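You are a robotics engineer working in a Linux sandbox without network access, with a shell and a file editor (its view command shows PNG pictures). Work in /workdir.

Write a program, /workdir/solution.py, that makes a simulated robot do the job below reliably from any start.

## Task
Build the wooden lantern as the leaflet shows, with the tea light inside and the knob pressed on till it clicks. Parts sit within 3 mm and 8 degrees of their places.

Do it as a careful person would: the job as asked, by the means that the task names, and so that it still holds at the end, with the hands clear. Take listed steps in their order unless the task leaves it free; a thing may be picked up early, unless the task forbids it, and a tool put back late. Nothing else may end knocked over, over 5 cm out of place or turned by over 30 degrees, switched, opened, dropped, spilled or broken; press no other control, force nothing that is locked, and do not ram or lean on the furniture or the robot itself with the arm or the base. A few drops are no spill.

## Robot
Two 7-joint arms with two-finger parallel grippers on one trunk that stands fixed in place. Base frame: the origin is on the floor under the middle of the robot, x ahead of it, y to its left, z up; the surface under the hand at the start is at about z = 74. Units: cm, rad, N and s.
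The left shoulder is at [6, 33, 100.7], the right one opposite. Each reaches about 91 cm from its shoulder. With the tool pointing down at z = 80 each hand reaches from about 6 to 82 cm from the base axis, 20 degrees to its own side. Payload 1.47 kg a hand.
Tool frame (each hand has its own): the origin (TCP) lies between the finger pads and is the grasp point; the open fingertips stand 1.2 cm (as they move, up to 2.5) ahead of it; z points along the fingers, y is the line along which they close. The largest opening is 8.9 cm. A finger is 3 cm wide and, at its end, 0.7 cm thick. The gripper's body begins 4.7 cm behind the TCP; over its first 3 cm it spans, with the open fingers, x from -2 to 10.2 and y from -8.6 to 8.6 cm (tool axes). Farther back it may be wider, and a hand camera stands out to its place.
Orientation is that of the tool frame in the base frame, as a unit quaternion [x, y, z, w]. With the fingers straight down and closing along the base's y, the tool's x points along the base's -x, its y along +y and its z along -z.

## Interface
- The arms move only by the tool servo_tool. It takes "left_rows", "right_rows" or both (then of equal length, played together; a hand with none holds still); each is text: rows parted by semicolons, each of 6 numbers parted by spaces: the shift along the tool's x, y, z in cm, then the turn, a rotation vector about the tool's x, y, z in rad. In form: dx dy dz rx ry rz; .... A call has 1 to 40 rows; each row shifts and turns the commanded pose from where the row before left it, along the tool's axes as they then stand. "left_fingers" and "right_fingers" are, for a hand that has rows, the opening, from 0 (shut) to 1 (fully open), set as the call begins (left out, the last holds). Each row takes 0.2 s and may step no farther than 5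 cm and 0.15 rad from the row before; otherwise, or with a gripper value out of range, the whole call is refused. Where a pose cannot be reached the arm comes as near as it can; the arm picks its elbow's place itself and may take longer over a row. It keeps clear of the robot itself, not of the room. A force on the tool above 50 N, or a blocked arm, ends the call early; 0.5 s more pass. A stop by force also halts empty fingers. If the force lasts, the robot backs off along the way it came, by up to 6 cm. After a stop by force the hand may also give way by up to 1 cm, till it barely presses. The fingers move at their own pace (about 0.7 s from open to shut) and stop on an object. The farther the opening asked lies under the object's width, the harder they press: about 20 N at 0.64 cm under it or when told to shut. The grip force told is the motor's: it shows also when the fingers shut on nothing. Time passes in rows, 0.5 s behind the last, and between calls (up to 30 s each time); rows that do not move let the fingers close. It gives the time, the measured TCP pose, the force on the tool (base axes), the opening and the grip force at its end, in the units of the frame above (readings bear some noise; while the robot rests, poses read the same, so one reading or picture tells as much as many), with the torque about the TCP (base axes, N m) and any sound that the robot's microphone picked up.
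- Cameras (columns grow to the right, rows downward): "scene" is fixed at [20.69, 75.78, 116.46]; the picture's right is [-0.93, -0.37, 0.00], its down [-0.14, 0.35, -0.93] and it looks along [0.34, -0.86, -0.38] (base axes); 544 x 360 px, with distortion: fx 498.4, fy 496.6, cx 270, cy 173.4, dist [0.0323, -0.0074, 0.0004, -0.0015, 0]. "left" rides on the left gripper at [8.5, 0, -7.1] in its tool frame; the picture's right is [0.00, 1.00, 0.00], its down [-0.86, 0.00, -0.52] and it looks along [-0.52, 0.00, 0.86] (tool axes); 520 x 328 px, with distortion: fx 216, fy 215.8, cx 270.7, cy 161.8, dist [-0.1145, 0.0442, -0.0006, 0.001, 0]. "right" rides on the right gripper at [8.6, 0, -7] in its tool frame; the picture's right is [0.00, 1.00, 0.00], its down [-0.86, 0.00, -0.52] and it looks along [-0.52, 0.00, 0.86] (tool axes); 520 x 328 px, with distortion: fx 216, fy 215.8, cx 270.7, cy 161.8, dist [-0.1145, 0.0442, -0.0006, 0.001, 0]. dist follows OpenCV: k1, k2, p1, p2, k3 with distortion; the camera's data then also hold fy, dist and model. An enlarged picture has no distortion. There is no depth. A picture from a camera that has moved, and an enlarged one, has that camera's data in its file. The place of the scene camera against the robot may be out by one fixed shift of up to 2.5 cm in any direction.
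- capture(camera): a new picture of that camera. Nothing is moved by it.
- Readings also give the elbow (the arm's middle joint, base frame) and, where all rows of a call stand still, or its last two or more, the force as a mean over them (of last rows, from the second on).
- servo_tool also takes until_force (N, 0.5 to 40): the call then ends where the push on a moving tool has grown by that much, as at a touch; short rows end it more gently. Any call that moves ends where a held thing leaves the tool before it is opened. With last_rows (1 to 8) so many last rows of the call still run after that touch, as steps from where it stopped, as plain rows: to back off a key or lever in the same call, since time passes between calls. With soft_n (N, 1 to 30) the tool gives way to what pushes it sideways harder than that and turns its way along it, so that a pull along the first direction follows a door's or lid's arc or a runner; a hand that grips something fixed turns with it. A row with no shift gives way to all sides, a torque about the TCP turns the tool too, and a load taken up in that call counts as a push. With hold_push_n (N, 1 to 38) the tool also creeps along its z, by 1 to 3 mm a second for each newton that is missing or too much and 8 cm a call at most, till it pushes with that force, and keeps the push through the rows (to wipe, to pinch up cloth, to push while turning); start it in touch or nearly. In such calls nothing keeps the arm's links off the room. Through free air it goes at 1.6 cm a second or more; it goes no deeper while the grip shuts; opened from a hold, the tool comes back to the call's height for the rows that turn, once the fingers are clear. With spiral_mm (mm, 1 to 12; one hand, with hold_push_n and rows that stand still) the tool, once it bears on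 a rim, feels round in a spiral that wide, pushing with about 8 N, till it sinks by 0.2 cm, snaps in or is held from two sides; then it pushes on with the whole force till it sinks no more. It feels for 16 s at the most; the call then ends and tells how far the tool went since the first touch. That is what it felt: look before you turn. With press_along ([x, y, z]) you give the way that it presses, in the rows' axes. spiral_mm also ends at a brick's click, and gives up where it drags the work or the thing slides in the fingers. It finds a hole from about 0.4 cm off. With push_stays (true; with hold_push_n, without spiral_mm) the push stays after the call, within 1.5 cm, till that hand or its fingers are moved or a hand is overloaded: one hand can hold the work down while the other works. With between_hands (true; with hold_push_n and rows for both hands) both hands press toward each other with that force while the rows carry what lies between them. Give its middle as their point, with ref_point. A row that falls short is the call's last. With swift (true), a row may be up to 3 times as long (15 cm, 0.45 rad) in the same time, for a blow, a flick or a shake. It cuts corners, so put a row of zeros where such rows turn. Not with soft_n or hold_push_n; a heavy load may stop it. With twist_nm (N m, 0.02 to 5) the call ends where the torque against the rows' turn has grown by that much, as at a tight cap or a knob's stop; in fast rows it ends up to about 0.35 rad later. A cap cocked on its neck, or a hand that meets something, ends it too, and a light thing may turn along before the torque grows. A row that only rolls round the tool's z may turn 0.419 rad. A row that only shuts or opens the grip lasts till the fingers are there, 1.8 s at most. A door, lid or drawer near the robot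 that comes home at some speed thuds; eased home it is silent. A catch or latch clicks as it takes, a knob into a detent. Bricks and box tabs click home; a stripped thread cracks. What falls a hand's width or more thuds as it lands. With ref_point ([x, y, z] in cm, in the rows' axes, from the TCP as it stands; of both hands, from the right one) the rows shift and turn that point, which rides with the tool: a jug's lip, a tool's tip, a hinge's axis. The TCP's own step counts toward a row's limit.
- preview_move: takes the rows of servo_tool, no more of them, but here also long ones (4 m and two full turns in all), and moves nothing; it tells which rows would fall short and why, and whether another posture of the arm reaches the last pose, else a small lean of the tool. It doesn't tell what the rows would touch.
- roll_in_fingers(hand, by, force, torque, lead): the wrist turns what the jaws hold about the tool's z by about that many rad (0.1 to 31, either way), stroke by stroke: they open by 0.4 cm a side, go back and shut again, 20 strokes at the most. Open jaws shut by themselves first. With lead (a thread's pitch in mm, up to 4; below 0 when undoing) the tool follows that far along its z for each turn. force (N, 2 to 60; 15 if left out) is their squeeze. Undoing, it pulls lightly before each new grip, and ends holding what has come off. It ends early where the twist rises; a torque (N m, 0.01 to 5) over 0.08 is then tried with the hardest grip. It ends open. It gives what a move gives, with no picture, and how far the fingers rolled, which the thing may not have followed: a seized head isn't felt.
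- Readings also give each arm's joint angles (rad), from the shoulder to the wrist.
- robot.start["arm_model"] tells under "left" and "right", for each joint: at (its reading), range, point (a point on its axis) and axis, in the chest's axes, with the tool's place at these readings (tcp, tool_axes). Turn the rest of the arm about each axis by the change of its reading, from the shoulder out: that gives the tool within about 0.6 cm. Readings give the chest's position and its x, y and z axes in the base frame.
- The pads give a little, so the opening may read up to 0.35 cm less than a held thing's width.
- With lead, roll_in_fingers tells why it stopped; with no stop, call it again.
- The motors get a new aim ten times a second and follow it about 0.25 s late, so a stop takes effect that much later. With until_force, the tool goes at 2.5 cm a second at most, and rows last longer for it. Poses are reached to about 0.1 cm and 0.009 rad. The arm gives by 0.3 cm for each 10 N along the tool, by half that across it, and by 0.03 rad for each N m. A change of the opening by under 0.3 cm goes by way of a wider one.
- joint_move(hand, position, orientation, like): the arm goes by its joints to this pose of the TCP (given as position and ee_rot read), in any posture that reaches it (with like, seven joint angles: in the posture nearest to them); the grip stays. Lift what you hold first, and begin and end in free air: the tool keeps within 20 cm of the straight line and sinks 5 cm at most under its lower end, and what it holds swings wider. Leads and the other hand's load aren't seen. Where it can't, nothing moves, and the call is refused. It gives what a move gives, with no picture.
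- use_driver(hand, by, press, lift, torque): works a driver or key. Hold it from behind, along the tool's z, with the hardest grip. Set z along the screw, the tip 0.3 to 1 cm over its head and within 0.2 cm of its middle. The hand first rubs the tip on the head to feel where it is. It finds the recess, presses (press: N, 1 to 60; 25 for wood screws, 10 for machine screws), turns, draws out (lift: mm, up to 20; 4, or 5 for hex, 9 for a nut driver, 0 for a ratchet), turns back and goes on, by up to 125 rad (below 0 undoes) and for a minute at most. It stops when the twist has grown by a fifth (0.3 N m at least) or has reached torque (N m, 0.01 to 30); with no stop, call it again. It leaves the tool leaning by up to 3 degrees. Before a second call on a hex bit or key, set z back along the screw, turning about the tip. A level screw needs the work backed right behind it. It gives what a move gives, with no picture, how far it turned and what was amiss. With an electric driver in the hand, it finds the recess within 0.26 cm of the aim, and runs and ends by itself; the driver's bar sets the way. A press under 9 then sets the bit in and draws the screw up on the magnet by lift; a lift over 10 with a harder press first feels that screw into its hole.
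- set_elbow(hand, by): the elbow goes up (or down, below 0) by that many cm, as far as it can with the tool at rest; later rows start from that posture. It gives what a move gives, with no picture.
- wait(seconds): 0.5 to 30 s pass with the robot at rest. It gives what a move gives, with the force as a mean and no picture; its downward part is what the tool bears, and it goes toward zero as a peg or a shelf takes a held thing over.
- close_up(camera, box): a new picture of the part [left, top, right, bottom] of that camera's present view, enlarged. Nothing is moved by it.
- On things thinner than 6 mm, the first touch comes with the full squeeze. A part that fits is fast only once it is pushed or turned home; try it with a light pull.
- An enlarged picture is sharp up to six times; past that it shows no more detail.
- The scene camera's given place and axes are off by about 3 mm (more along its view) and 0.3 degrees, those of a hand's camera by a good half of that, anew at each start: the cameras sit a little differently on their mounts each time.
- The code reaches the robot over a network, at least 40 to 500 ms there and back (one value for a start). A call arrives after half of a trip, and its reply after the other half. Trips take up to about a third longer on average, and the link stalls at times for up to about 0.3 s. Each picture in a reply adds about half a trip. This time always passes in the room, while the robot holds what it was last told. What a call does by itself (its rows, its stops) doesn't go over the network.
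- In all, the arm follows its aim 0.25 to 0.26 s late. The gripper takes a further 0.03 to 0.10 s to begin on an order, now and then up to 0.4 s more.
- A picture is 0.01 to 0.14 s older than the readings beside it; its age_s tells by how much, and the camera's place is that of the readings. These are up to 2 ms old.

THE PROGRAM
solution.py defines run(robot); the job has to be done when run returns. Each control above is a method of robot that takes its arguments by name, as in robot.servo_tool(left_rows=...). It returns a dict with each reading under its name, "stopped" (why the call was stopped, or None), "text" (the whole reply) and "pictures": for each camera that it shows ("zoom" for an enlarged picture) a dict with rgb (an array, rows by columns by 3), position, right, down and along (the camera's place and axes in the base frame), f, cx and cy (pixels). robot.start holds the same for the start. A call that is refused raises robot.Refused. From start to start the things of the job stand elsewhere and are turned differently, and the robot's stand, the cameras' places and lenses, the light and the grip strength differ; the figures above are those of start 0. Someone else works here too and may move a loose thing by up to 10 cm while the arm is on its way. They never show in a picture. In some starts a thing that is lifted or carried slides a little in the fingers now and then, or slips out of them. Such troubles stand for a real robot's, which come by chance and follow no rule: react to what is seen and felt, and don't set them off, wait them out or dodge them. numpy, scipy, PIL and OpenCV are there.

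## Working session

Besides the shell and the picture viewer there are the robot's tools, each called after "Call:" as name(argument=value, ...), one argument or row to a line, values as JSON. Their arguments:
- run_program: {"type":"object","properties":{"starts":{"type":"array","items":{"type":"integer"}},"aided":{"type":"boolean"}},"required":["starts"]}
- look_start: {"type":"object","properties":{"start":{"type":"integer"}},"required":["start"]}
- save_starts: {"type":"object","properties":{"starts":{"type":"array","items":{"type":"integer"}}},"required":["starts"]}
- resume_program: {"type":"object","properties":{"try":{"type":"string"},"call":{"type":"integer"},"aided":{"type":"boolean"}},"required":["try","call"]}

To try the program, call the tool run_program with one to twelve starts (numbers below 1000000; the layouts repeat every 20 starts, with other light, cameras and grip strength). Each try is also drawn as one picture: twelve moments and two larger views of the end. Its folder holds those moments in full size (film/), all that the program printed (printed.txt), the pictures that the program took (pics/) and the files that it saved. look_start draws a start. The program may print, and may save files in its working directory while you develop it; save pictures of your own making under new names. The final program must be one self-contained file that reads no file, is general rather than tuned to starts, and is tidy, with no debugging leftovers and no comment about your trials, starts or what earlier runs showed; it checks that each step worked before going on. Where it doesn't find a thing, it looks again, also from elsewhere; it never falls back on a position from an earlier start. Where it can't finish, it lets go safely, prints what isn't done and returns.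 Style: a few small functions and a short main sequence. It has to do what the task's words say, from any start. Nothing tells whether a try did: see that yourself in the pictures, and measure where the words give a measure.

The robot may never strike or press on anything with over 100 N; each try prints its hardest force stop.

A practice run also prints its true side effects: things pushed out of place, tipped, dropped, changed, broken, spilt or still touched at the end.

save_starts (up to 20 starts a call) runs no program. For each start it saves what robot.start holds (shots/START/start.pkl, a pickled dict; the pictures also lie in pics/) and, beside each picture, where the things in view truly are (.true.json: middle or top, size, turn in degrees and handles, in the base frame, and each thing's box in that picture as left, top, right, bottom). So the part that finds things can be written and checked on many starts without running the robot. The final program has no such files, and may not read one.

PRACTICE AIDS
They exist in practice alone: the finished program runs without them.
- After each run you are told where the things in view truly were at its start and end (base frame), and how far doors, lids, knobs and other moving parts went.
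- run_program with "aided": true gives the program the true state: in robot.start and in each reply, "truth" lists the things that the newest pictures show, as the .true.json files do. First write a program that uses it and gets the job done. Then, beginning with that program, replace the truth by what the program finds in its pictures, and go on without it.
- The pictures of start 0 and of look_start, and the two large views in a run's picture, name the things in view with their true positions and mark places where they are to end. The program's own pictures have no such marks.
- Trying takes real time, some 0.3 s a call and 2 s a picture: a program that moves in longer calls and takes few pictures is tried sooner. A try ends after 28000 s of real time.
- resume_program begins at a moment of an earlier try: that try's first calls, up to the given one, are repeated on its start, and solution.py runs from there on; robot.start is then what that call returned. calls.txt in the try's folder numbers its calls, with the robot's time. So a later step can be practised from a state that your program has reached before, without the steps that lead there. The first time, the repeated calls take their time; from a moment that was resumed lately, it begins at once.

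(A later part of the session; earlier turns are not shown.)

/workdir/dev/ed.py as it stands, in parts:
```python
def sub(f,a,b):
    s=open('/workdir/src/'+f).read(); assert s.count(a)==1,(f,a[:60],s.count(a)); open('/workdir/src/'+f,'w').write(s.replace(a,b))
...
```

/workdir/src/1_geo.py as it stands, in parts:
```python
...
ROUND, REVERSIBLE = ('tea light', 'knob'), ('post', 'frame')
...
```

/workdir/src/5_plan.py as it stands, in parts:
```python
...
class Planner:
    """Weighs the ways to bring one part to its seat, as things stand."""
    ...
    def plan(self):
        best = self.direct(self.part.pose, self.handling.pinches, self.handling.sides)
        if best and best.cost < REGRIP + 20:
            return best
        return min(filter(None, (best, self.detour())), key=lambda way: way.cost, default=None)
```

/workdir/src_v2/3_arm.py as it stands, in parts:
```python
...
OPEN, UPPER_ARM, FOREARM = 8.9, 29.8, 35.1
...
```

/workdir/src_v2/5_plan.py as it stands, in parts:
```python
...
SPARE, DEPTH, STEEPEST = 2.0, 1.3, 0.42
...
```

```bash
cd /workdir && cat src/5_plan* src/6_build*
```

```text
# ---------------------------------------------------------------- choosing grasps

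# A pinch is a frame in the part, closed along its y; sides shift the pads across it. Turn is the step of the part's
# symmetry, floor the lowest that the fingers may reach on the upright part, entry how deep the part goes into its
# seat, releases are the heights over the seat at which it may be let go, and press is the force that seats it.
Pinch = collections.namedtuple('Pinch', 'frame width cost')
Handling = collections.namedtuple('Handling', 'pinches turn floor entry press sides releases', defaults=[(0,), (0,)])
HANDLING = {
    'tea light': Handling([Pinch(pose((0, 0, 1.35)), 3.8, 0)], 20, 0.95, RECESS, 2),
    'post': Handling([Pinch(pose((0, 0, z)), 1.8, cost) for z, cost in ((8.9, 0), (7.1, 6), (5.2, 12))],
                     90, 0, TENON, 7, (0, -0.8, 0.8)),
    'panel': Handling([Pinch(pose((0, 0, 9.15)), 0.4, 0)]
                      + [Pinch(pose((x, 0, z)), 0.4, 10) for x in (-2.6, 2.6) for z in (1.2, 5.2, 9.15)]
                      + [Pinch(pose((0, 0, z)) @ spin(90), 7.3, cost) for z, cost in ((9.2, 8), (7.4, 9), (5.2, 12), (1.5, 15))],
                      180, 0, POST, 3, (0, -0.8, 0.8), (0, 3, 4.5)),
    'frame': Handling([Pinch(pose((0, y, 0.6)), 3.0, 0) for y in (-4.3, 4.3)], 90, 0.18, TENON, 7),
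    'roof': Handling([Pinch(pose((0, 0, 4.55)), 3.0, 0)], 90, 3.8, EAVE, 4),
    'knob': Handling([Pinch(pose((0, 0, 1.4)), 2.48, 0)], 20, 0.25, 1.0, 32),
}
SPARE, DEPTH, STEEPEST = 2.0, 1.3, 0.42
REGRIP, DEAREST = 25, 500
PADS = np.array(list(itertools.product(np.linspace(-1.8, 1.8, 15), (-1, 1), np.linspace(-4.5, 0, 16))))
Target = collections.namedtuple('Target', 'cost pose floor seat')
Plan = collections.namedtuple('Plan', 'cost arm pinch grasp source target')
Choice = collections.namedtuple('Choice', 'cost ways')


def symmetries(part):
    """Turns after which the part is as before."""
    ends = (0, 180) if part.kind in REVERSIBLE else (0,)
    return [part.tipped(spin(yaw) @ spin(end, 1)) for end in ends for yaw in range(0, 360, HANDLING[part.kind].turn)]


def backward(tool):
    """The way out from a grasp that keeps the part between the open fingers, for 1 cm of height."""
    way = (0, 0, 1) - tool[2, 1] * tool[:3, 1]
    return way / way[2]


def kept_above(floor, where, grasp, width):
    """The grasp, drawn back as far as the fingers need to stay above the floor with the part at that pose."""
    tool = where @ grasp
    lowest = tool[2] @ (0, 0, fingertip(width), 1) - abs(tool[2, :2]) @ (1.55, width / 2 + 0.75)
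    return shifted(grasp, max(floor - lowest, 0) * backward(tool) @ where[:3, :3])


def looseness(pinch, grasp):
    """Cost of a grasp whose pads cover the pinch only with their rim."""
    x, _, z = (pinch.frame[:3, 3] - grasp[:3, 3]) @ grasp[:3, :3]
    outside = max(abs(x) - 1.55, z - fingertip(pinch.width))
    return 25 * max(outside + 0.5, 0) ** 2 + 1000 * (outside > 0.12)


def awkwardness(arm, tool):
    """Cost of a tool pose for its lean, and for the strain on the arm there and on the way out."""
    lean = np.degrees(np.arccos(min(-tool[2, 2], 1)))
    return (lean / 20 + (lean / 25) ** 2 + 15 * abs(tool[2, 1]) + abs(arm.posture(tool).roll) / 90
            + arm.strain(tool) + arm.strain(shifted(tool, 8 * backward(tool))))


def nearness(tool, opening, corners):
    """How near the corners come to the hand."""
    return distances(apply(inv(tool), corners), gripper(opening)).min()


def crowding(arm, tool, width, obstacles, own):
    """Cost of how near the hand comes to other things, and its palm to the part's own points, on the way to a pose."""
    opening = min(width + SPARE, OPEN)
    points, way = arm.body(tool, opening), backward(tool)
    ahead = (points - tool[:3, 3]) @ tool[:3, 2]
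    shut = apply(tool, [(1.55 * x, y * width / 2, fingertip(width)) for x, y in CORNERS])
    between = apply(tool, PADS * (1, max(width / 2 - 0.3, 0), 1) + (0, 0, fingertip(width)))
    tips, corners = np.r_[points[ahead > -1], shut], np.concatenate([s.points for s in obstacles])
    body = distances(points[ahead <= -1], obstacles).min()
    gaps = [distances(tips, obstacles).min(), distances(tips + way, obstacles).min(), body, body,
            distances(points + 5 * way, obstacles).min(), nearness(tool, opening, np.r_[corners, corners - 2 * way]),
            distances(apply(inv(tool), np.r_[own, own - 4 * way]), gripper(opening)[6:]).min()]
    cost = np.maximum((0, 0.8, 0.6, 2, 2, 0.35, 0.7) - np.array(gaps), 0) ** 2 @ (3000, 30, 500, 8, 10, 1200, 400)
    return cost + 500 * (distances(between, [s for s in obstacles if s.colour not in ('', 'wood')]).min() < -0.05)


def cheapest(options, complete, limit):
    """The option that costs least once it is completed, or None. Completing never lowers an option's cost."""
    best = None
    for option in sorted(options, key=lambda option: option.cost):
        if option.cost < limit and (option := complete(option, limit)) and option.cost < limit:
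            best, limit = option, option.cost
    return best


class Planner:
    """Weighs the ways to bring one part to its seat, as things stand."""

    def __init__(self, bench, part, seat):
        self.bench, self.part, self.handling = bench, part, HANDLING[part.kind]
        self.obstacles, self.skin, self.known = bench.around(part), skin(part.shape, 1.0), {}
        self.seats = []
        for yaw, short in itertools.product(range(0, 360, self.handling.turn), self.handling.releases):
            where = raised(bench.lantern.pose @ seat @ spin(yaw), short)
            self.seats.append(Target(3 * short, where, where[2, 3] + self.handling.floor, seat @ spin(yaw)))

    def risk(self, way, where):
        """Cost of crowding, and of having failed before, with the part at that pose."""
        tool = where @ way.grasp
        key = (way.arm, way.pinch.width, tool.round(2).tobytes())
            apart = [norm(screw(inv(T) @ tool) / (2, 2, 2, 0.3, 0.3, 0.3)) for arm, T in self.part.failures if arm is way.arm]
            cost = crowding(way.arm, tool, way.pinch.width, self.obstacles, apply(where, self.skin))
            self.known[key] = cost + 1000 * (cost > 120) + 40 * np.exp(-np.square(apart)).sum()

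    def holds(self, where, pinches, sides):
        """For each grasp, the ways to take the part with it from where it lies."""
        floor, sources = self.part.points(where)[:, 2].min(), [where @ T for T in symmetries(self.part)]
        for arm, pinch, lean, side in itertools.product(self.bench.arms, pinches, np.arange(-180, 180, 7.5), sides):
            plain = pinch.frame @ pointing_down((0, 0, 0), 0, lean) @ pose((side, 0, DEPTH - fingertip(pinch.width)))
            grasps = [(T, kept_above(floor, T, plain, pinch.width)) for T in sources if (T @ plain)[2, 2] < -STEEPEST]
            cost = pinch.cost + 8 * abs(side) + 3 * (arm is not self.bench.arm)
            ways = [Plan(cost + awkwardness(arm, T @ grasp), arm, pinch, grasp, T, None)
                    for T, grasp in grasps if looseness(pinch, grasp) < 100]
            if ways:
                yield Choice(min(way.cost for way in ways), ways)

    def easiest(self, where, targets, pinches, sides=(0,), onward=lambda target: 0):
        """The plan that costs least, all told, to bring the part from that pose to one of the targets."""
        def at_source(way, limit):
            return way._replace(cost=way.cost + self.risk(way, way.source))

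        def at_target(way, limit):
            cost = way.cost + awkwardness(way.arm, way.target.pose @ way.grasp)
            cost += self.risk(way, way.target.pose) if cost < limit else 0
            return way._replace(cost=cost + (onward(way.target) if cost < limit else 0))

        def complete(choice, limit):
            ends = [t for t in targets if (t.pose @ choice.ways[0].grasp)[2, 2] < -STEEPEST]
            way = ends and cheapest(choice.ways, at_source, limit - min(t.cost for t in ends))
            grasps = [(t, kept_above(t.floor, t.pose, way.grasp, way.pinch.width)) for t in ends if way]
            return cheapest([way._replace(cost=way.cost + t.cost + looseness(way.pinch, grasp), grasp=grasp, target=t)
                             for t, grasp in grasps], at_target, limit)

        return cheapest(self.holds(where, pinches, sides), complete, DEAREST)

    def direct(self, where, pinches, sides=(0,)):
        """The easiest plan straight to the seat. A round part goes in better once it has been stood upright."""
        tilt = np.degrees(np.arccos(np.clip(where[2, 2], -1, 1))) * (self.part.kind in ROUND)
        return self.easiest(where, [t._replace(cost=t.cost + tilt) for t in self.seats], pinches, sides)

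    def free_places(self):
        """Places on the board with room around them, some way apart."""
        things = self.obstacles + [square('', [(5.8, 0), (5.8, 18)]).moved(self.bench.lantern.pose)]
        spots = apply(self.bench.board, list(itertools.product(range(-10, 11, 2), range(-31, 32, 2), [0])))
        low, high = (np.min([s.distance(spots + (0, 0, z)) for s in things if s.high[2] > spots[0, 2] + z], axis=0)
                     for z in (0.5, 5))
        room, places = 2 * np.minimum(low, 8) + np.minimum(high, 14), []
        while len(places) < 7 and room.max() > 0:
            places.append(pose(spots[room.argmax()]))
            room[norm(spots - spots[room.argmax()], axis=1) < 9] = 0
        return places

    def rests(self):
        """Targets on the board, upright or lying, from which the part could be taken anew."""
        kind, targets = self.part.kind, []
        turns = [spin(yaw) for yaw in range(0, 360, 30) if kind not in ('post', 'panel')]
        turns += [spin(yaw) @ spin(-90, 1) @ spin(90) for yaw in range(0, 360, 45) if kind not in ('frame', 'roof')]
        for place, turn in itertools.product(self.free_places(), turns):
            gap = 0.7 if kind == 'panel' else 0.15
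            where = place @ pose((*-self.part.middle(turn)[:2], gap - self.part.points(turn)[:, 2].min())) @ turn
            if distances(apply(raised(where, 0.7 - gap), self.skin), self.obstacles).min() > 0.6:
                floor = place[2, 3] + 0.1 + self.handling.floor * (turn[2, 2] > 0.5)
                targets.append(Target(REGRIP, where, floor, None))
        return targets

    def detour(self):
        """The easiest plan to set the part down, counting what is then left to do."""
        outlook = {}

        def onward(rest):
            where = raised(rest.pose, self.bench.board[2, 3] - self.part.points(rest.pose)[:, 2].min())
            key = np.r_[self.part.middle(where), where[:3, 2]].round(1).tobytes()
            if key not in outlook:
                outlook[key] = self.direct(where, [pinch for pinch in self.handling.pinches if pinch.cost < 9])
            return outlook[key].cost if outlook[key] else DEAREST / 2

        return self.easiest(self.part.pose, self.rests(), self.handling.pinches, self.handling.sides, onward)

    def plan(self):
        best = self.direct(self.part.pose, self.handling.pinches, self.handling.sides)
        if best and best.cost < REGRIP + 20:
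            return best
        return min(filter(None, (best, self.detour())), key=lambda way: way.cost, default=None)


# ---------------------------------------------------------------- taking and seating

IN_HAND = (0.15, 0.1, 0.15, 0.004, 0.03, 0.004)
SLIDES = list(itertools.product((0, 0.8, 1.6), (0, 10, -10, 20, -20)))
NUDGES = [(0, 0), (0, 0), (0, 0.08), (0, -0.08), (0.13, 0), (-0.13, 0), (0, 0.16), (0, -0.16), (0.25, 0), (-0.25, 0)]


def height_over(bench, part, seat):
    """How high the part stands over its seat; None where it is not in line with it."""
    offset = inv(bench.lantern.pose @ seat) @ part.pose
    x, y, height = part.middle(offset) - part.centre
    upright = abs(offset[2, 2]) if part.kind == 'post' else offset[2, 2]
    return height if np.hypot(x, y) < 0.3 and upright > np.cos(np.radians(7)) else None


def take(bench, part, way):
    """Look once more at the part from just above it, and grip it.

    Where that look disagrees twice with the same closer examination, the part is taken to be hidden from there.
    """
    arm, part.pose, goal = way.arm, way.source, way.source @ way.grasp
    above = part.points()[:, 2].max() + 4.3 - goal[2, 3]
    arm.travel(shifted(goal, above * backward(goal)), bench.around(), min(way.width + SPARE, OPEN))
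    where, score = fit([arm.view(framing(part))], part, part.pose, FLAT, bench.around(part))
    if score > 0.5:
        part.pose, goal = where, where @ way.grasp
    elif norm(part.middle() - part.doubted_at) > 0.5:
        part.doubted_at = part.middle()
        raise Trouble(f'the {part.kind} is not where it was')
    if arm.move(goal, 0.5, until_force=5) and norm((arm.pose - goal)[:3, 3]) > 0.25:
        raise Trouble(f'the fingers met something on their way to the {part.kind}')
    arm.settle(goal, (0, 0, 0), (0.08, 0.08, 0.06))
    arm.grip(0)
    if abs(arm.opening - way.width) > min(0.35, 0.6 * way.width):
        raise Trouble(f'the fingers did not close on the {part.kind}')
    arm.load, arm.held, arm.width = part, inv(way.grasp), arm.opening


def lift(arm):
    if arm.move(shifted(arm.aim, 2 * backward(arm.aim)), 0.3, until_force=12):
        raise Trouble(f'the {arm.load.kind} is caught')


def take_aim(bench, arm):
    """Measure how the load sits in the fingers and where the lantern stands; step back if the load hides it."""
    part, lantern, pads = arm.load, bench.lantern, arm.pose @ pose((0, 0, 1.2))
    views, best = [arm.view(np.r_[framing(part, 1.5), framing(lantern)])], 0.45
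    found = None
    for sunk, turn in SLIDES:
        guess = raised(pads @ spin(turn, 1) @ inv(pads) @ part.pose, -sunk)
        where, score = fit(views, part, guess, IN_HAND, bench.around(part), pads)
        if score > best:
            found, best = where, score + 0.08
        if best > 0.85:
            break
    if found is None:
        raise Trouble(f'the {part.kind} is not in the fingers as it was')
    part.pose, arm.held = found, inv(arm.pose) @ found
    where, score = fit(views, lantern, lantern.pose, FLAT, bench.around(lantern))
    if score < 0.5:
        hover = arm.aim
        arm.travel(shifted(hover, (*-5 * hover[:2, 0], 3)), bench.around(part))
        where, score = fit([arm.view(framing(lantern))], lantern, lantern.pose, FLAT, bench.around(lantern))
        if score < 0.5:
            raise LanternMoved('the lantern is not where it was')
        arm.travel(hover, bench.around(part))
    lantern.pose = where


def enter(bench, arm, seat):
    """Feel the load into the mouth of its seat. Gives the tool's pose for the load being home."""
    entry, obstacles = HANDLING[arm.load.kind].entry, bench.around(arm.load)
    arm.travel(raised(bench.lantern.pose @ seat @ inv(arm.held), entry + 1.8), obstacles)
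    for x, y in NUDGES:
        take_aim(bench, arm)
        goal = bench.lantern.pose @ seat @ pose((x, y, 0)) @ inv(arm.held)
        arm.move(raised(goal, entry + 1), 0.6, until_force=6)
        arm.settle(raised(goal, entry + 0.25), arm.held[:3, 3], (0.05, 0.05, 0.2))
        arm.move(raised(goal, max(entry - 0.9, 0)), 0.1, until_force=5)
        if arm.pose[2, 3] - goal[2, 3] < entry - 0.35:
            return goal
        arm.glide(arm.line(raised(goal, entry + 1.8), 0.6))
    raise Trouble(f'the {arm.load.kind} does not go into its seat')


def lower(arm, goal):
    """Go down to a pose, and on after a light touch."""
    for _ in range(4):
        if not arm.move(goal, 0.4, until_force=8):
            return


def press_home(arm, goal):
    """Push the load down until it bears on its seat; the knob, until it clicks."""
    if arm.aim[2, 3] - goal[2, 3] > 0.5:
        lower(arm, raised(goal, 0.3))
    for depth in np.arange(0.4, 3, 0.3):
        stopped = arm.move(raised(goal, -depth), 0.12, until_force=35)
        if stopped or arm.read('wrist_force')[2] > HANDLING[arm.load.kind].press or 'snap' in arm.heard:
            break
    arm.move(raised(goal, arm.pose[2, 3] - goal[2, 3]), 0.3)


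def seat_load(bench, arm, target):
    """Bring the load into its seat. One that is in the seat's mouth already is only pushed on."""
    home, height = bench.lantern.pose @ target.seat, height_over(bench, arm.load, target.seat)
    short = target.pose[2, 3] - home[2, 3]
    if height is not None and height < HANDLING[arm.load.kind].entry - 0.2:
        goal = raised(arm.aim, -height)
    else:
        lift(arm)
        goal = enter(bench, arm, target.seat)
    if short > 1:
        lower(arm, raised(goal, short))
    else:
        press_home(arm, goal)


def set_down(bench, arm, where):
    goal = where @ inv(arm.held)
    arm.travel(raised(goal, 2), bench.around(arm.load))
    arm.move(goal, 0.2, until_force=4)


def let_go(arm):
    """Open the fingers, and draw them back."""
    arm.load = None
    arm.grip(min(arm.opening + 1.2, OPEN))
    arm.glide(arm.line(arm.within_reach(shifted(arm.aim, 5 * backward(arm.aim))), 1.0))


def transfer(bench, part, way):
    """Carry out a plan. If it fails with the part in the fingers, put the part back."""
    arm, source = bench.use(way.arm), way.source
    try:
        take(bench, part, way)
        source = part.pose
        if way.target.seat is None:
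            lift(arm)
            set_down(bench, arm, way.target.pose)
        else:
            seat_load(bench, arm, way.target)
            part.pose = bench.lantern.pose @ way.target.seat
    except (Trouble, arm.robot.Refused):
        if arm.load:
            set_down(bench, arm, source)
        raise
    finally:
        let_go(arm)


# ---------------------------------------------------------------- the job

def make_room(bench):
    """Set the knob aside while it is easy to reach, if the lantern is going to stand in the way of it."""
    knob = next(part for part in bench.parts if part.kind == 'knob')
    for setbacks in range(4):
        try:
            locate(bench, knob)
            way = norm(knob.middle() - bench.lantern.middle()) < 14 and detour(bench, knob, setbacks)
            if not way:
                return
            transfer(bench, knob, way)
        except (Trouble, bench.robot.Refused) as trouble:
            print('Trying again:', trouble)


def is_home(bench, part, seat):
    height = height_over(bench, part, seat)
    return height is not None and height < 0.25 and (part.kind != 'knob' or any('snap' in a.heard for a in bench.arms))


def install(bench, kind, seat):
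    """Bring a part of that kind to its seat, and make sure that it is there. One that is hard to take waits its turn."""
    def next_part():
        return min((p for p in bench.parts if p.kind == kind), key=lambda p: (p.put_off, p.pose[0, 3]))

    part, moves, setbacks, lantern_moved = next_part(), 0, 0, False
    while moves + setbacks < 14:
        try:
            if lantern_moved:
                locate(bench, bench.lantern)
                lantern_moved = False
            locate(bench, part)
            if is_home(bench, part, seat):
                bench.parts.remove(part)
                bench.lantern.shape += part.solids(seat)
                return
            way = plan(bench, part, seat, moves, setbacks)
            if not way:
                part.put_off += 1
                part = next_part()
                raise Trouble(f'there is no way to take the {kind} where it lies')
            transfer(bench, part, way)
            moves += 1
        except (Trouble, bench.robot.Refused) as trouble:
            print('Trying again:', trouble)
            setbacks, lantern_moved = setbacks + 1, lantern_moved or isinstance(trouble, LanternMoved)
    raise Trouble(f'the {kind} could not be put in')


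def steps(lantern):
    """The leaflet's steps as (kind, seat on the base), with the far seats first."""
    def far_first(seats):
        return sorted(seats, key=lambda T: -norm((lantern.pose @ T)[:2, 3] - (0, 33)))

    deck = BASE_TOP + POST
    return ([('tea light', pose((0, 0, BASE_TOP - RECESS)))]
            + [('post', T) for T in far_first(pose((x, y, BASE_TOP)) for x, y in HOLES)]
            + [('panel', T) for T in far_first(spin(yaw) @ pose((0, PITCH, BASE_TOP)) for yaw in range(0, 360, 90))]
            + [('frame', pose((0, 0, deck))), ('roof', pose((0, 0, deck + FRAME - EAVE))),
               ('knob', pose((0, 0, deck + FRAME - EAVE + BLOCK)))])


def run(robot):
    bench = Bench(robot)
    try:
        prepare(bench)
        make_room(bench)
        for kind, seat in steps(bench.lantern):
            install(bench, kind, seat)
        print('The lantern is built.')
    except (Trouble, robot.Refused) as trouble:
        left = [part.kind for part in bench.parts if part is not bench.lantern]
        print(f'Not done: {trouble}. Not in place:', ', '.join(left) or 'all parts')
    for arm in bench.arms:
        with contextlib.suppress(Trouble, robot.Refused):
            park(arm, bench.around())
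```

```bash
cd /workdir; cat dev/hook.py dev/drop.py dev/off.py dev/t14.py dev/t15.py dev/ed.py
```

```text
# ======== dev hooks
import builtins, pickle, time, traceback, sys
np.set_printoptions(precision=2, suppress=True, linewidth=200)
_trace = open('trace.txt', 'w'); _log = open('log.txt', 'w'); _G = dict(t=0, truth={}, n=0, t0=time.time())
def log(*a): builtins.print(f"[{_G['t']:.0f}]", *a, file=_log, flush=True)
def print(*a): log('PRINT', *a)
class _Robot:
    def __init__(s, r): s.r = r; s.start = r.start; s.Refused = r.Refused
    def __getattr__(s, name):
        def call(**k):
            try: r = getattr(s.r, name)(**k)
            except s.Refused as e: log('  REFUSED', name, str(e)[:300]); raise
            _G['n'] += 1; _G['t'] = r.get('time_s', _G['t'])
            if r.get('truth'): _G['truth'] = r['truth']
            f = sys._getframe(1); names = []
            while f and len(names) < 3:
                if f.f_code.co_name not in ('call', 'play', 'move', 'glide', '_play'): names.append(f.f_code.co_name)
                f = f.f_back
            h = k.get('hand') or ('left' if 'left_rows' in k else 'right' if 'right_rows' in k else None)
            if r.get('stopped'): log('  stop', _G['n'], '/'.join(names), r[h + '_position'], r[h + '_wrist_force'], r['stopped'][:150])
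            if h: builtins.print(_G['n'], _G['t'], name[:5], h[0], '/'.join(names), r[h + '_position'], 'F', r[h + '_wrist_force'], 'w', r[h + '_gripper_width'], r[h + '_grip_force'], 'q', np.array(r[h + '_joint angles']), 'e', np.array(r[h + '_elbow']).round(), file=_trace, flush=True)
            if r.get('heard'): log('  SOUND', r['heard'], _G['n'], '/'.join(names))
            return r
        return call
_fits = open('fits.pkl', 'wb')
def _dump(v):
    p = dict(v.picture); p['rgb'] = cv2.imencode('.jpg', p['rgb'], [1, 95, cv2.IMWRITE_JPEG_SAMPLING_FACTOR, cv2.IMWRITE_JPEG_SAMPLING_FACTOR_444])[1]
    return dict(side=v.arm.side, picture=p, tool=v.arm.pose, hand=_raw(v.hand), mount=v.arm.mount_error)
def _raw(ss): return [(s.colour, s.points.astype(np.float32), s.planes.astype(np.float32)) for s in ss]
def _near(part, where):
    T = [t for t in _G['truth'] if part.kind in t['name'] and 'centre' in t]
    if not T: return T, ''
    c = apply(where, part.centre); t = min(T, key=lambda t: norm(c - t['centre']))
    return T, f"err {c - t['centre']} tyaw {t['yaw']} ttilt {t['tilt']}"
_fit = fit; _pend = []
def _flush():
    if not _pend: return
    name, n, views, part, guess, slack, others, a, k, where, score = max(_pend, key=lambda p: p[-1] + 0.08 * (p is _pend[0] and p[0] == 'take_aim'))
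    first = _pend[0]; d = np.r_[part.middle(where) - part.middle(first[4]), screw(where @ inv(first[4]))[3:]]; _G['f'] = _G.get('f', -1) + 1; T, e = _near(part, where)
    log(f" fit#{_G['f']} call {n} {name} {part.kind.split()[0]} {views[-1].arm.side[0]} s={score:.2f} d={d[:3]} {np.degrees(d[3:]).round(1)} at {part.middle(where)} tilt {np.degrees(np.arccos(np.clip(where[2, 2], -1, 1))):.0f} {e}" + (f' of {len(_pend)} first {first[-1]:.2f}' if len(_pend) > 1 else ''))
    pickle.dump(dict(name=name, kind=part.kind, views=[_dump(v) for v in views], shape=_raw(part.shape), guess=first[4], slack=slack, others=_raw(others), where=where, truth=T, a=a, k=k), _fits); _fits.flush(); _pend.clear()
def fit(views, part, guess, slack, others, *a, **k):
    if _pend and (_pend[0][2] is not views or _pend[0][3] is not part): _flush()
    where, score = _fit(views, part, guess, slack, others, *a, **k); f = sys._getframe(1)
    while f.f_code.co_name[0] == '<': f = f.f_back
    _pend.append((f.f_code.co_name, _G['n'], views, part, guess, slack, others, a, k, where, score))
    return where, score
_call = Arm.call
def _armcall(self, *a, **k): _flush(); return _call(self, *a, **k)
_armcall.__code__ = _armcall.__code__.replace(co_name='call'); Arm.call = _armcall
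_identify = identify
def identify(views, part, others, near):
    t = time.process_time(); w, s = _identify(views, part, others, near); _flush()
    log(f'identify {part.kind} near {np.array(near)} s={s:.2f} at {part.middle(w)} z {w[:3, 2]} {_near(part, w)[1]} cpu {time.process_time() - t:.0f}'); return w, s
_transfer = transfer
def transfer(bench, part, w):
    _flush(); _G['bench'] = bench
    if w:
        f = lambda T: f"{T[:3, 3].round().astype(int)} yaw {heading(T)[0]:.0f} lean {-np.degrees(heading(T)[1][1]):.0f} {np.round(w.arm.posture(T)[1:]).astype(int)}"
        log(f"plan {part.kind} {w.arm.side[0]} w{w.pinch.width} cost {w.cost:.0f} {'seat' if w.target.seat is not None else 'rest'} pick {f(w.source @ w.grasp)} put {f(w.target.pose @ w.grasp)} call {_G['n']}")
    pickle.dump(dict(n=_G['n'], fixtures=_raw(bench.fixtures), board=bench.board, parts=[(p.kind, p.pose, _raw(p.shape) if p is bench.lantern else None) for p in bench.parts], index=bench.parts.index(part), mounts=[a.mount_error for a in bench.arms]), _states); _states.flush()
    return _transfer(bench, part, w)
_states = open('states.pkl', 'wb')
_calibrate = calibrate
def calibrate(arm, *a):
    r = _calibrate(arm, *a); log('calibrate', arm.side, r[0][:3, 3], round(r[1], 2), screw(arm.mount_error) * [1, 1, 1, 57, 57, 57]); return r
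_run = run
def run(robot):
    try: _run(_Robot(robot))
    except Exception: _flush(); log(traceback.format_exc()[-900:]); builtins.print(traceback.format_exc()[-200:])
    _flush(); log('end real', round(time.time() - _G['t0']), 'cpu', round(time.process_time()))


# ======== dev: let go of things on purpose, to exercise the recovery
_P = {'tea light': 0.6, 'post': 0.3, 'panel': 0.4, 'frame': 0.6, 'roof': 0.6, 'knob': 0.6}
_glide = Arm.glide
def glide(self, poses, opening=None):
    if '_R' not in _G: _G['_R'] = np.random.default_rng(int(self.robot.start['pictures']['scene']['rgb'].sum()))
    R = _G['_R']
    if self.load and sys._getframe(1).f_code.co_name == 'travel' and len(poses) > 4 and not hasattr(self.load, 'dropped'):
        self.load.dropped = 1
        if R.random() < _P[self.load.kind]:
            path = np.cumsum([0] + [norm(a[:3, 3] - b[:3, 3]) for a, b in zip(poses, poses[1:])])
            k = max(1, min(int(np.searchsorted(path, R.uniform(0.1, 0.95) * path[-1])), len(poses) - 2))
            _glide(self, poses[:k]); load, self.load = self.load, None
            self.play(poses[k:k + 2], min(self.opening + 0.8, OPEN)); self.load = load
            log('DROP', load.kind, load.middle(self.pose @ self.held))
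            self.play([self.aim], 0)
            return _glide(self, poses[k + 2:] or [self.aim])
    _glide(self, poses, opening)
Arm.glide = glide
_install = install
def install(bench, kind, seat):
    try: _install(bench, kind, seat)
    except Trouble as t:
        log('FAILED', kind)
        if kind not in ('tea light', 'panel'): raise
        p = max((p for p in bench.parts if p.kind == kind), key=lambda p: (p.put_off, hasattr(p, 'dropped'))); p.put_off = 999
import sys, pickle, glob, numpy as np, cv2, time
sys.path.insert(0,'/workdir/dev')
from mont import mont
for f in sorted(glob.glob('/workdir/src/[0-9]_*.py')): exec(compile(open(f).read(),f,'exec'))
np.set_printoptions(precision=2,suppress=True,linewidth=170)
class FakeArm:
    def __init__(s,side): s.side=side; s.mount_error=np.eye(4)
def cook(raw): return [Solid(c,p,pl.astype(float)) for c,p,pl in raw]
def mkview(d):
    a=FakeArm(d['side']); a.pose,a.opening,a.mount_error=d['tool'],5,d['mount']
    p=dict(d['picture']); p['rgb']=cv2.imdecode(p['rgb'],1); v=View(a,p); v.hand=cook(d['hand']); return v
def records(run,name='fits'):
    f=open(f'/workdir/runs/{run}/{name}.pkl','rb')
    while True:
        try: yield pickle.load(f)
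        except EOFError: return
def rec(run,i):
    for j,r in enumerate(records(run)):
        if j==i: return unpack(r)
def unpack(r):
    r['views']=[mkview(v) for v in r['views']]; r['part']=Part(r['kind'],r['guess'],cook(r['shape'])); r['others']=cook(r['others']); return r
def draw(view,solids,others=(),span=0.1,k=1):
    im=np.ascontiguousarray(view.picture['rgb'][:,:,::-1]); im=cv2.resize(im,None,fx=k,fy=k)
    p,n,f,h=find_edges(view,solids,list(others),span); e=view.project(p)
    for a,b,c,m in zip(e,f,h,n):
        ok=c and abs((a-b)@m)<1+view.f/800
        cv2.circle(im,tuple(((a+.5)*k*16-8).astype(int)),24,(0,255,0) if ok else (0,255,255) if c else (0,0,255),-1,cv2.LINE_AA,4)
    return im
def state(run,i):
    s=list(records(run,'states'))[i]
    class R: start=pickle.load(open(f"/workdir/shots/{int(run.split('start')[1])%20}/start.pkl",'rb'))
    b=Bench(R); b.fixtures=cook(s['fixtures']); b.board=s['board']
    b.parts=[Part(k,T,cook(sh) if sh else None) for k,T,sh in s['parts']]; b.lantern=next(p for p in b.parts if p.kind=='base')
    return b,b.parts[s['index']]
def desc(w):
    if not w: return 'none'
    f=lambda T: f"{T[:3,3].round(1)} yaw {heading(T)[0]:.0f} lean {-np.degrees(heading(T)[1][1]):.0f}"
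    return f"{w.arm.side[0]} w{w.pinch.width} cost {w.cost:.0f} {'seat' if w.target.seat is not None else 'rest'} pick {f(w.source@w.grasp)} put {f(w.target.pose@w.grasp)}"
def case(c):
    s=c['s']
    class R: start=pickle.load(open(f"/workdir/shots/{int(c['run'].split('start')[1])%20}/start.pkl",'rb'))
    b=Bench(R); b.fixtures=cook(s['fixtures']); b.board=s['board']
    b.parts=[Part(k,T,cook(sh) if sh else None) for k,T,sh in s['parts']]; b.lantern=next(p for p in b.parts if p.kind=='base')
    p=b.parts[s['index']]; p.pose=levelled(b,p,c['where']); st=steps(b.lantern); seat=[T for k,T in st[13-len(b.parts):] if k==p.kind]
    return b,p,(seat or [T for k,T in st if k==p.kind])[0]
from off import *
from multiprocessing import Pool
C=pickle.load(open('cases.pkl','rb'))
def one(i):
    c=C[i]; b,p,seat=case(c); t=time.process_time(); out=f"{i} {c['run'][3:]:9} {p.kind:5} {p.middle().round().astype(int)} t{np.degrees(np.arccos(np.clip(p.pose[2,2],-1,1))):.0f}:"
    for k in range(4):
        w=Planner(b,p,seat).plan()
        if not w: out+=' NONE'; break
        f=lambda T: f"{np.round(w.arm.posture(T)[1:]).astype(int)}".replace('  ',' ').replace('  ',' ').replace('[ ','[')
        out+=f" {w.arm.side[0]}{w.pinch.width}/{w.cost:.0f}"+('s' if w.target.seat is not None else f"r{p.middle(w.target.pose)[:2].round().astype(int)}")
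        if V: out+=f(w.source@w.grasp)+f(w.target.pose@w.grasp)
        if w.target.seat is not None: break
        p.pose=raised(w.target.pose,b.board[2,3]-p.points(w.target.pose)[:,2].min()); b.arm=w.arm
    return out+f" ({time.process_time()-t:.0f}s)"
V='v' in sys.argv; ids=[int(a) for a in sys.argv[1:] if a!='v'] or range(len(C))
with Pool(2) as P:
    for o in P.imap(one,ids): print(o,flush=True)
from off import *
import inspect
src=open('/workdir/src/5_plan.py').read(); a=src.index('def crowding('); b_=src.index('    cost = np.maximum((0')
exec(src[a:b_].replace('def crowding','def gapsof')+"    return np.array(gaps+[distances(between, [s for s in obstacles if s.colour not in ('', 'wood')]).min()])[[0,1,2,4,5,6,7]]\n")
C=pickle.load(open('cases.pkl','rb'))
for i in map(int,sys.argv[1:]):
    b,p,seat=case(C[i]); P=Planner(b,p,seat); out=[]
    print(i,p.kind,p.middle(),'axis',p.pose[:3,2],'lantern',b.lantern.middle()[:2],'low',p.points()[:,2].min().round(2),'board',b.board[2,3].round(2))
    for ch in P.holds(p.pose,P.handling.pinches,P.handling.sides):
        for w in ch.ways:
            if w.cost<150: T=w.source@w.grasp; out.append((w.cost+crowding(w.arm,T,w.pinch.width,P.obstacles,apply(w.source,P.skin))+looseness(w.pinch,w.grasp),w,T))
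    out.sort(key=lambda o:o[0])
    for c,w,T in out[:2]: print('  ',round(c),round(w.cost),w.arm.side[0],w.pinch.width,w.pinch.frame[:3,3],T[:3,2],gapsof(w.arm,T,w.pinch.width,P.obstacles,apply(w.source,P.skin)))
    print('   rests',len(P.rests()),[tuple(T[:2,3].round().astype(int).tolist()) for T in P.free_places()])
def sub(f,a,b):
    s=open('/workdir/src/'+f).read(); assert s.count(a)==1,(f,a[:60],s.count(a)); open('/workdir/src/'+f,'w').write(s.replace(a,b))
def between(f,a,b,new):
    s=open('/workdir/src/'+f).read(); i=s.index(a); j=s.index(b,i+1) if b else len(s); open('/workdir/src/'+f,'w').write(s[:i]+new+s[j:])
```

```bash
cd /workdir/dev && cat > e1.py <<'EOF'
from ed import *
f='6_build.py'
sub(f,"if part.kind == 'post' else offset[2, 2]","if part.kind in REVERSIBLE else offset[2, 2]")
sub(f,"min(way.width + SPARE, OPEN))","min(width + SPARE, OPEN))")
sub(f,"    arm, part.pose, goal = way.arm, way.source, way.source @ way.grasp\n","    arm, width, part.pose, goal = way.arm, way.pinch.width, way.source, way.source @ way.grasp\n")
sub(f,"abs(arm.opening - way.width) > min(0.35, 0.6 * way.width)","abs(arm.opening - width) > min(0.35, 0.6 * width)")
sub(f,"way = plan(bench, part, seat, moves, setbacks)","way = Planner(bench, part, seat).plan()")
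EOF
python3 e1.py; python3 t14.py 2>&1 | cut -c1-150
```

```text
0 _start0   post  [48 33 81] t180: l1.8/3s (1s)
1 _start0   panel [53 14 81] t20: r0.4/8s (1s)
2 _start4   panel [46 21 81] t27: l7.3/135r[36 22] r7.3/51s (18s)
3 _start7   post  [53 10 82] t174: r1.8/17s (1s)
4 _start8   post  [53 19 76] t101: l1.8/61s (1s)
5 _start19  roof  [ 73 -28  78] t11: r3.0/3s (0s)
6 _start20  knob  [61 -5 76] t0: r2.48/0s (0s)
7 _start20  post  [50 23 82] t180: l1.8/7s (1s)
8 _start20  post  [51  8 78] t90: NONE (2s)
9 _start20  panel [46 21 81] t27: l7.3/133r[36 -2] l7.3/53s (20s)
10 _start20  panel [40 -7 75] t90: l7.3/43s (0s)
11 _start20  panel [42 -5 75] t90: l7.3/51s (4s)
12 _start20  panel [41 -7 75] t90: l7.3/60s (5s)
13 _start20  panel [49 14 79] t75: NONE (3s)
14 _start20  panel [53 16 76] t78: NONE (2s)
15 _start20  frame [ 54 -13  76] t0: r3.0/1s (0s)
16 _start20  roof  [ 40 -16  78] t0: r3.0/1s (0s)
17 _start21  post  [53 35 76] t99: l1.8/31s (1s)
18 _start21  post  [51 33 76] t104: l1.8/59s (1s)
19 _start21  post  [56 20 77] t92: NONE (1s)
20 _start21  panel [57  1 82] t2: r0.4/28s (5s)
21 _start21  panel [57  6 79] t31: r0.4/71s (7s)
22 _start21  frame [ 53 -16  76] t174: NONE (1s)
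23 _start21  roof  [54 -7 92] t0: r3.0/1s (0s)
24 _start22  tea light [ 41 -15  79] t1: r3.8/1s (0s)
25 _start22  panel [39  6 80] t3: r0.4/5s (1s)
26 _start22  panel [45 -4 79] t46: NONE (7s)
27 _start23  post  [75 21 75] t90: l1.8/68s (1s)
28 _start23  panel [54 13 80] t90: NONE (2s)
29 _start23  panel [47 16 76] t106: l7.3/114s (6s)
30 _start23  roof  [ 53 -15  78] t7: r3.0/2s (0s)
31 _start23  roof  [ 59 -20  77] t138: NONE (0s)
32 _start24  post  [42 33 81] t180: l1.8/3s (1s)
33 _start24  post  [47  1 78] t90: r1.8/34s (1s)
34 _start24  post  [53 24 77] t86: l1.8/73s (1s)
35 _start24  panel [38 10 75] t90: r7.3/73s (8s)
36 _start24  roof  [ 48 -14  78] t0: r3.0/1s (0s)
37 _start24  roof  [ 47 -14  78] t0: r3.0/1s (0s)
38 _start26  post  [68  2 81] t180: r1.8/3s (1s)
39 _start26  panel [63  8 81] t0: r0.4/8s (1s)
40 _start26  panel [64  9 76] t90: l7.3/49s (2s)
41 _start26  panel [78  0 75] t94: NONE (1s)
42 _start26  frame [ 65 -10  89] t0: r3.0/1s (0s)
43 _start26  roof  [ 63 -17  78] t8: r3.0/4s (0s)
44 _start26  knob  [ 54 -29  76] t180: NONE (0s)
45 _start27  tea light [ 49 -14  79] t1: r3.8/1s (0s)
46 _start27  panel [50 -1 78] t50: r7.3/82s (4s)
47 _start27  panel [65 -3 76] t93: NONE (1s)
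48 _start27  panel [56  1 76] t81: r7.3/129r[ 43 -28] r7.3/40s (4s)
49 _start35  tea light [57  0 77] t0: r3.8/4s (1s)
50 _start35  post  [66  3 83] t180: r1.8/3s (1s)
51 _start35  panel [65 -1 80] t43: NONE (4s)
52 _start35  frame [ 69 -18  76] t0: r3.0/1s (0s)
```

```bash
cd /workdir/dev && python3 t15.py 8 13 14 19 26 28 44 41 47 51 31 2>&1 | cut -c1-190
```

```text
8 post [51.06  8.44 77.61] axis [-0.47  0.88 -0.  ] lantern [49.69  3.49] low 76.69 board 74.9
   247 8 r 1.8 [0.  0.  7.1] [ 0.06 -0.12 -0.99] [0.32 0.91 0.14 0.91 0.07 3.   0.31]
   249 10 l 1.8 [0.  0.  7.1] [ 0.06 -0.12 -0.99] [0.32 0.91 0.14 0.91 0.07 3.   0.31]
   rests 41 [(49, -28), (36, 8), (36, -2), (40, -12), (36, 24), (36, 34), (56, -20)]
13 panel [48.73 13.84 78.68] axis [0.43 0.86 0.27] lantern [49.83  3.53] low 74.77 board 74.9
   163 126 l 0.4 [-2.6  0.   5.2] [-0.7  -0.01 -0.72] [1.4  1.2  0.75 0.43 0.44 2.74 1.43]
   210 140 l 0.4 [-2.6  0.   5.2] [-0.68  0.12 -0.73] [2.02 2.22 0.3  1.92 0.3  2.81 2.01]
   rests 21 [(36, 24), (49, -28), (36, 8), (36, 34), (56, -20), (44, -16), (46, 28)]
14 panel [52.97 15.6  76.28] axis [0.28 0.94 0.2 ] lantern [50.02  3.8 ] low 74.92 board 74.9
   45 26 l 7.3 [0.  0.  1.5] [-0.08 -0.17 -0.98] [0.04 0.64 1.   1.29 0.71 2.81 0.59]
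   46 28 r 7.3 [0.  0.  1.5] [-0.08 -0.17 -0.98] [0.04 0.64 1.   1.29 0.71 2.81 0.59]
   rests 16 [(49, -28), (36, 6), (36, 32), (56, 28), (46, 28), (56, -20), (44, -16)]
19 post [55.94 19.8  76.85] axis [-0.25 -0.97 -0.04] lantern [54.92 -1.64] low 75.76 board 74.9
   29 4 l 1.8 [0.  0.  8.9] [ 0.01  0.04 -1.  ] [0.47 0.74 0.58 1.08 0.62 3.   1.8 ]
   48 11 l 1.8 [0.  0.  8.9] [-0.03 -0.09 -1.  ] [-0.04  0.96  0.6   0.75  0.71  3.    1.03]
   rests 49 [(61, -33), (45, -21), (41, 1), (41, -9), (41, 19), (41, 29), (51, -29)]
26 panel [45.36 -3.9  78.57] axis [ 0.53 -0.49  0.69] lantern [ 44.82 -11.21] low 74.8 board 74.89
   234 34 r 0.4 [-2.6   0.    9.15] [-0.53  0.49 -0.69] [ 0.28  0.3   0.23 -0.28  0.15  3.    0.13]
   448 10 r 7.3 [0.  0.  9.2] [ 0.19 -0.15 -0.97] [ 0.91  1.22  0.17  0.99 -0.16  3.    1.35]
   rests 46 [(31, -41), (35, -31), (31, 9), (41, -41), (31, -21), (31, -11), (31, 19)]
28 panel [54.25 12.86 79.71] axis [0.01 1.   0.  ] lantern [54.88 -1.39] low 76.25 board 74.92
   18 18 r 0.4 [2.6 0.  1.2] [ 0.39 -0.   -0.92] [2.23 2.23 2.09 2.24 2.09 3.   1.99]
   20 18 r 0.4 [2.6 0.  1.2] [ 0.38  0.13 -0.91] [2.07 2.07 1.58 2.08 1.41 3.   1.84]
   rests 30 [(59, -24), (41, 20), (41, 2), (59, -14), (41, 30), (41, -30), (41, -8)]
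44 knob [ 53.81 -28.6   76.22] axis [-0. -0. -1.] lantern [65.15 -4.66] low 74.92 board 74.91
   0 0 r 2.48 [0.  0.  1.4] [-0. -0. -1.] [-0.  1.  3.  3.  3.  3.  3.]
   0 0 r 2.48 [0.  0.  1.4] [-0. -0. -1.] [-0.  1.  3.  3.  3.  3.  3.]
   rests 120 [(52, -38), (52, -28), (62, -38), (62, -28), (72, -38), (72, -28), (51, 14)]
41 panel [77.96  0.01 74.73] axis [ 0.57 -0.82 -0.07] lantern [65.   -6.52] low 73.61 board 74.91
   268 26 l 7.3 [0.  0.  1.5] [ 0.29 -0.6  -0.75] [-0.28  0.72  0.68  1.82  0.58  3.    2.09]
   275 25 l 7.3 [0.  0.  1.5] [ 0.22 -0.52 -0.83] [-0.28  0.72  0.52  1.66  0.56  3.    2.13]
   rests 27 [(72, -34), (52, -2), (52, -16), (58, -26), (52, -34), (51, 8), (51, 24)]
47 panel [64.84 -2.99 75.8 ] axis [ 0.08 -1.   -0.06] lantern [ 50.03 -11.49] low 73.98 board 74.86
   5198 22 r 7.3 [0.  0.  9.2] [ 0.36  0.08 -0.93] [-1.15 -0.35 -0.08 -0.38 -0.16  3.   -0.36]
   5199 23 r 7.3 [0.  0.  9.2] [ 0.36  0.08 -0.93] [-1.15 -0.35 -0.08 -0.38 -0.16  3.   -0.36]
   rests 40 [(37, -36), (43, -28), (36, 10), (36, -8), (36, -18), (36, 20), (57, -42)]
51 panel [65.24 -1.18 80.48] axis [0.68 0.03 0.73] lantern [64.79 -1.46] low 76.54 board 74.93
   565 16 r 7.3 [0.  0.  7.4] [ 0.04  0.   -1.  ] [-0.19 -0.2  -0.2  -0.2   0.32  2.84  0.27]
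   570 20 l 7.3 [0.  0.  7.4] [ 0.04  0.   -1.  ] [-0.19 -0.2  -0.2  -0.2   0.32  2.84  0.27]
   rests 37 [(67, -32), (51, 20), (51, -10), (51, 0), (51, 30), (51, 10), (63, 24)]
31 roof [ 58.63 -20.26  77.44] axis [-0.64  0.22 -0.74] lantern [54.88 -1.49] low 74.88 board 74.92
   546 14 r 3.0 [0.   0.   4.55] [ 0.78 -0.27 -0.57] [-0.09  0.4   1.75  3.    0.75  1.73 -0.2 ]
   565 1 r 3.0 [0.   0.   4.55] [-0.2   0.07 -0.98] [-0.14  0.37  1.78  3.    0.41  0.64 -0.2 ]
   rests 55 [(41, -32), (41, -22), (51, -32), (41, 20), (41, 2), (41, -8), (41, 30)]
```

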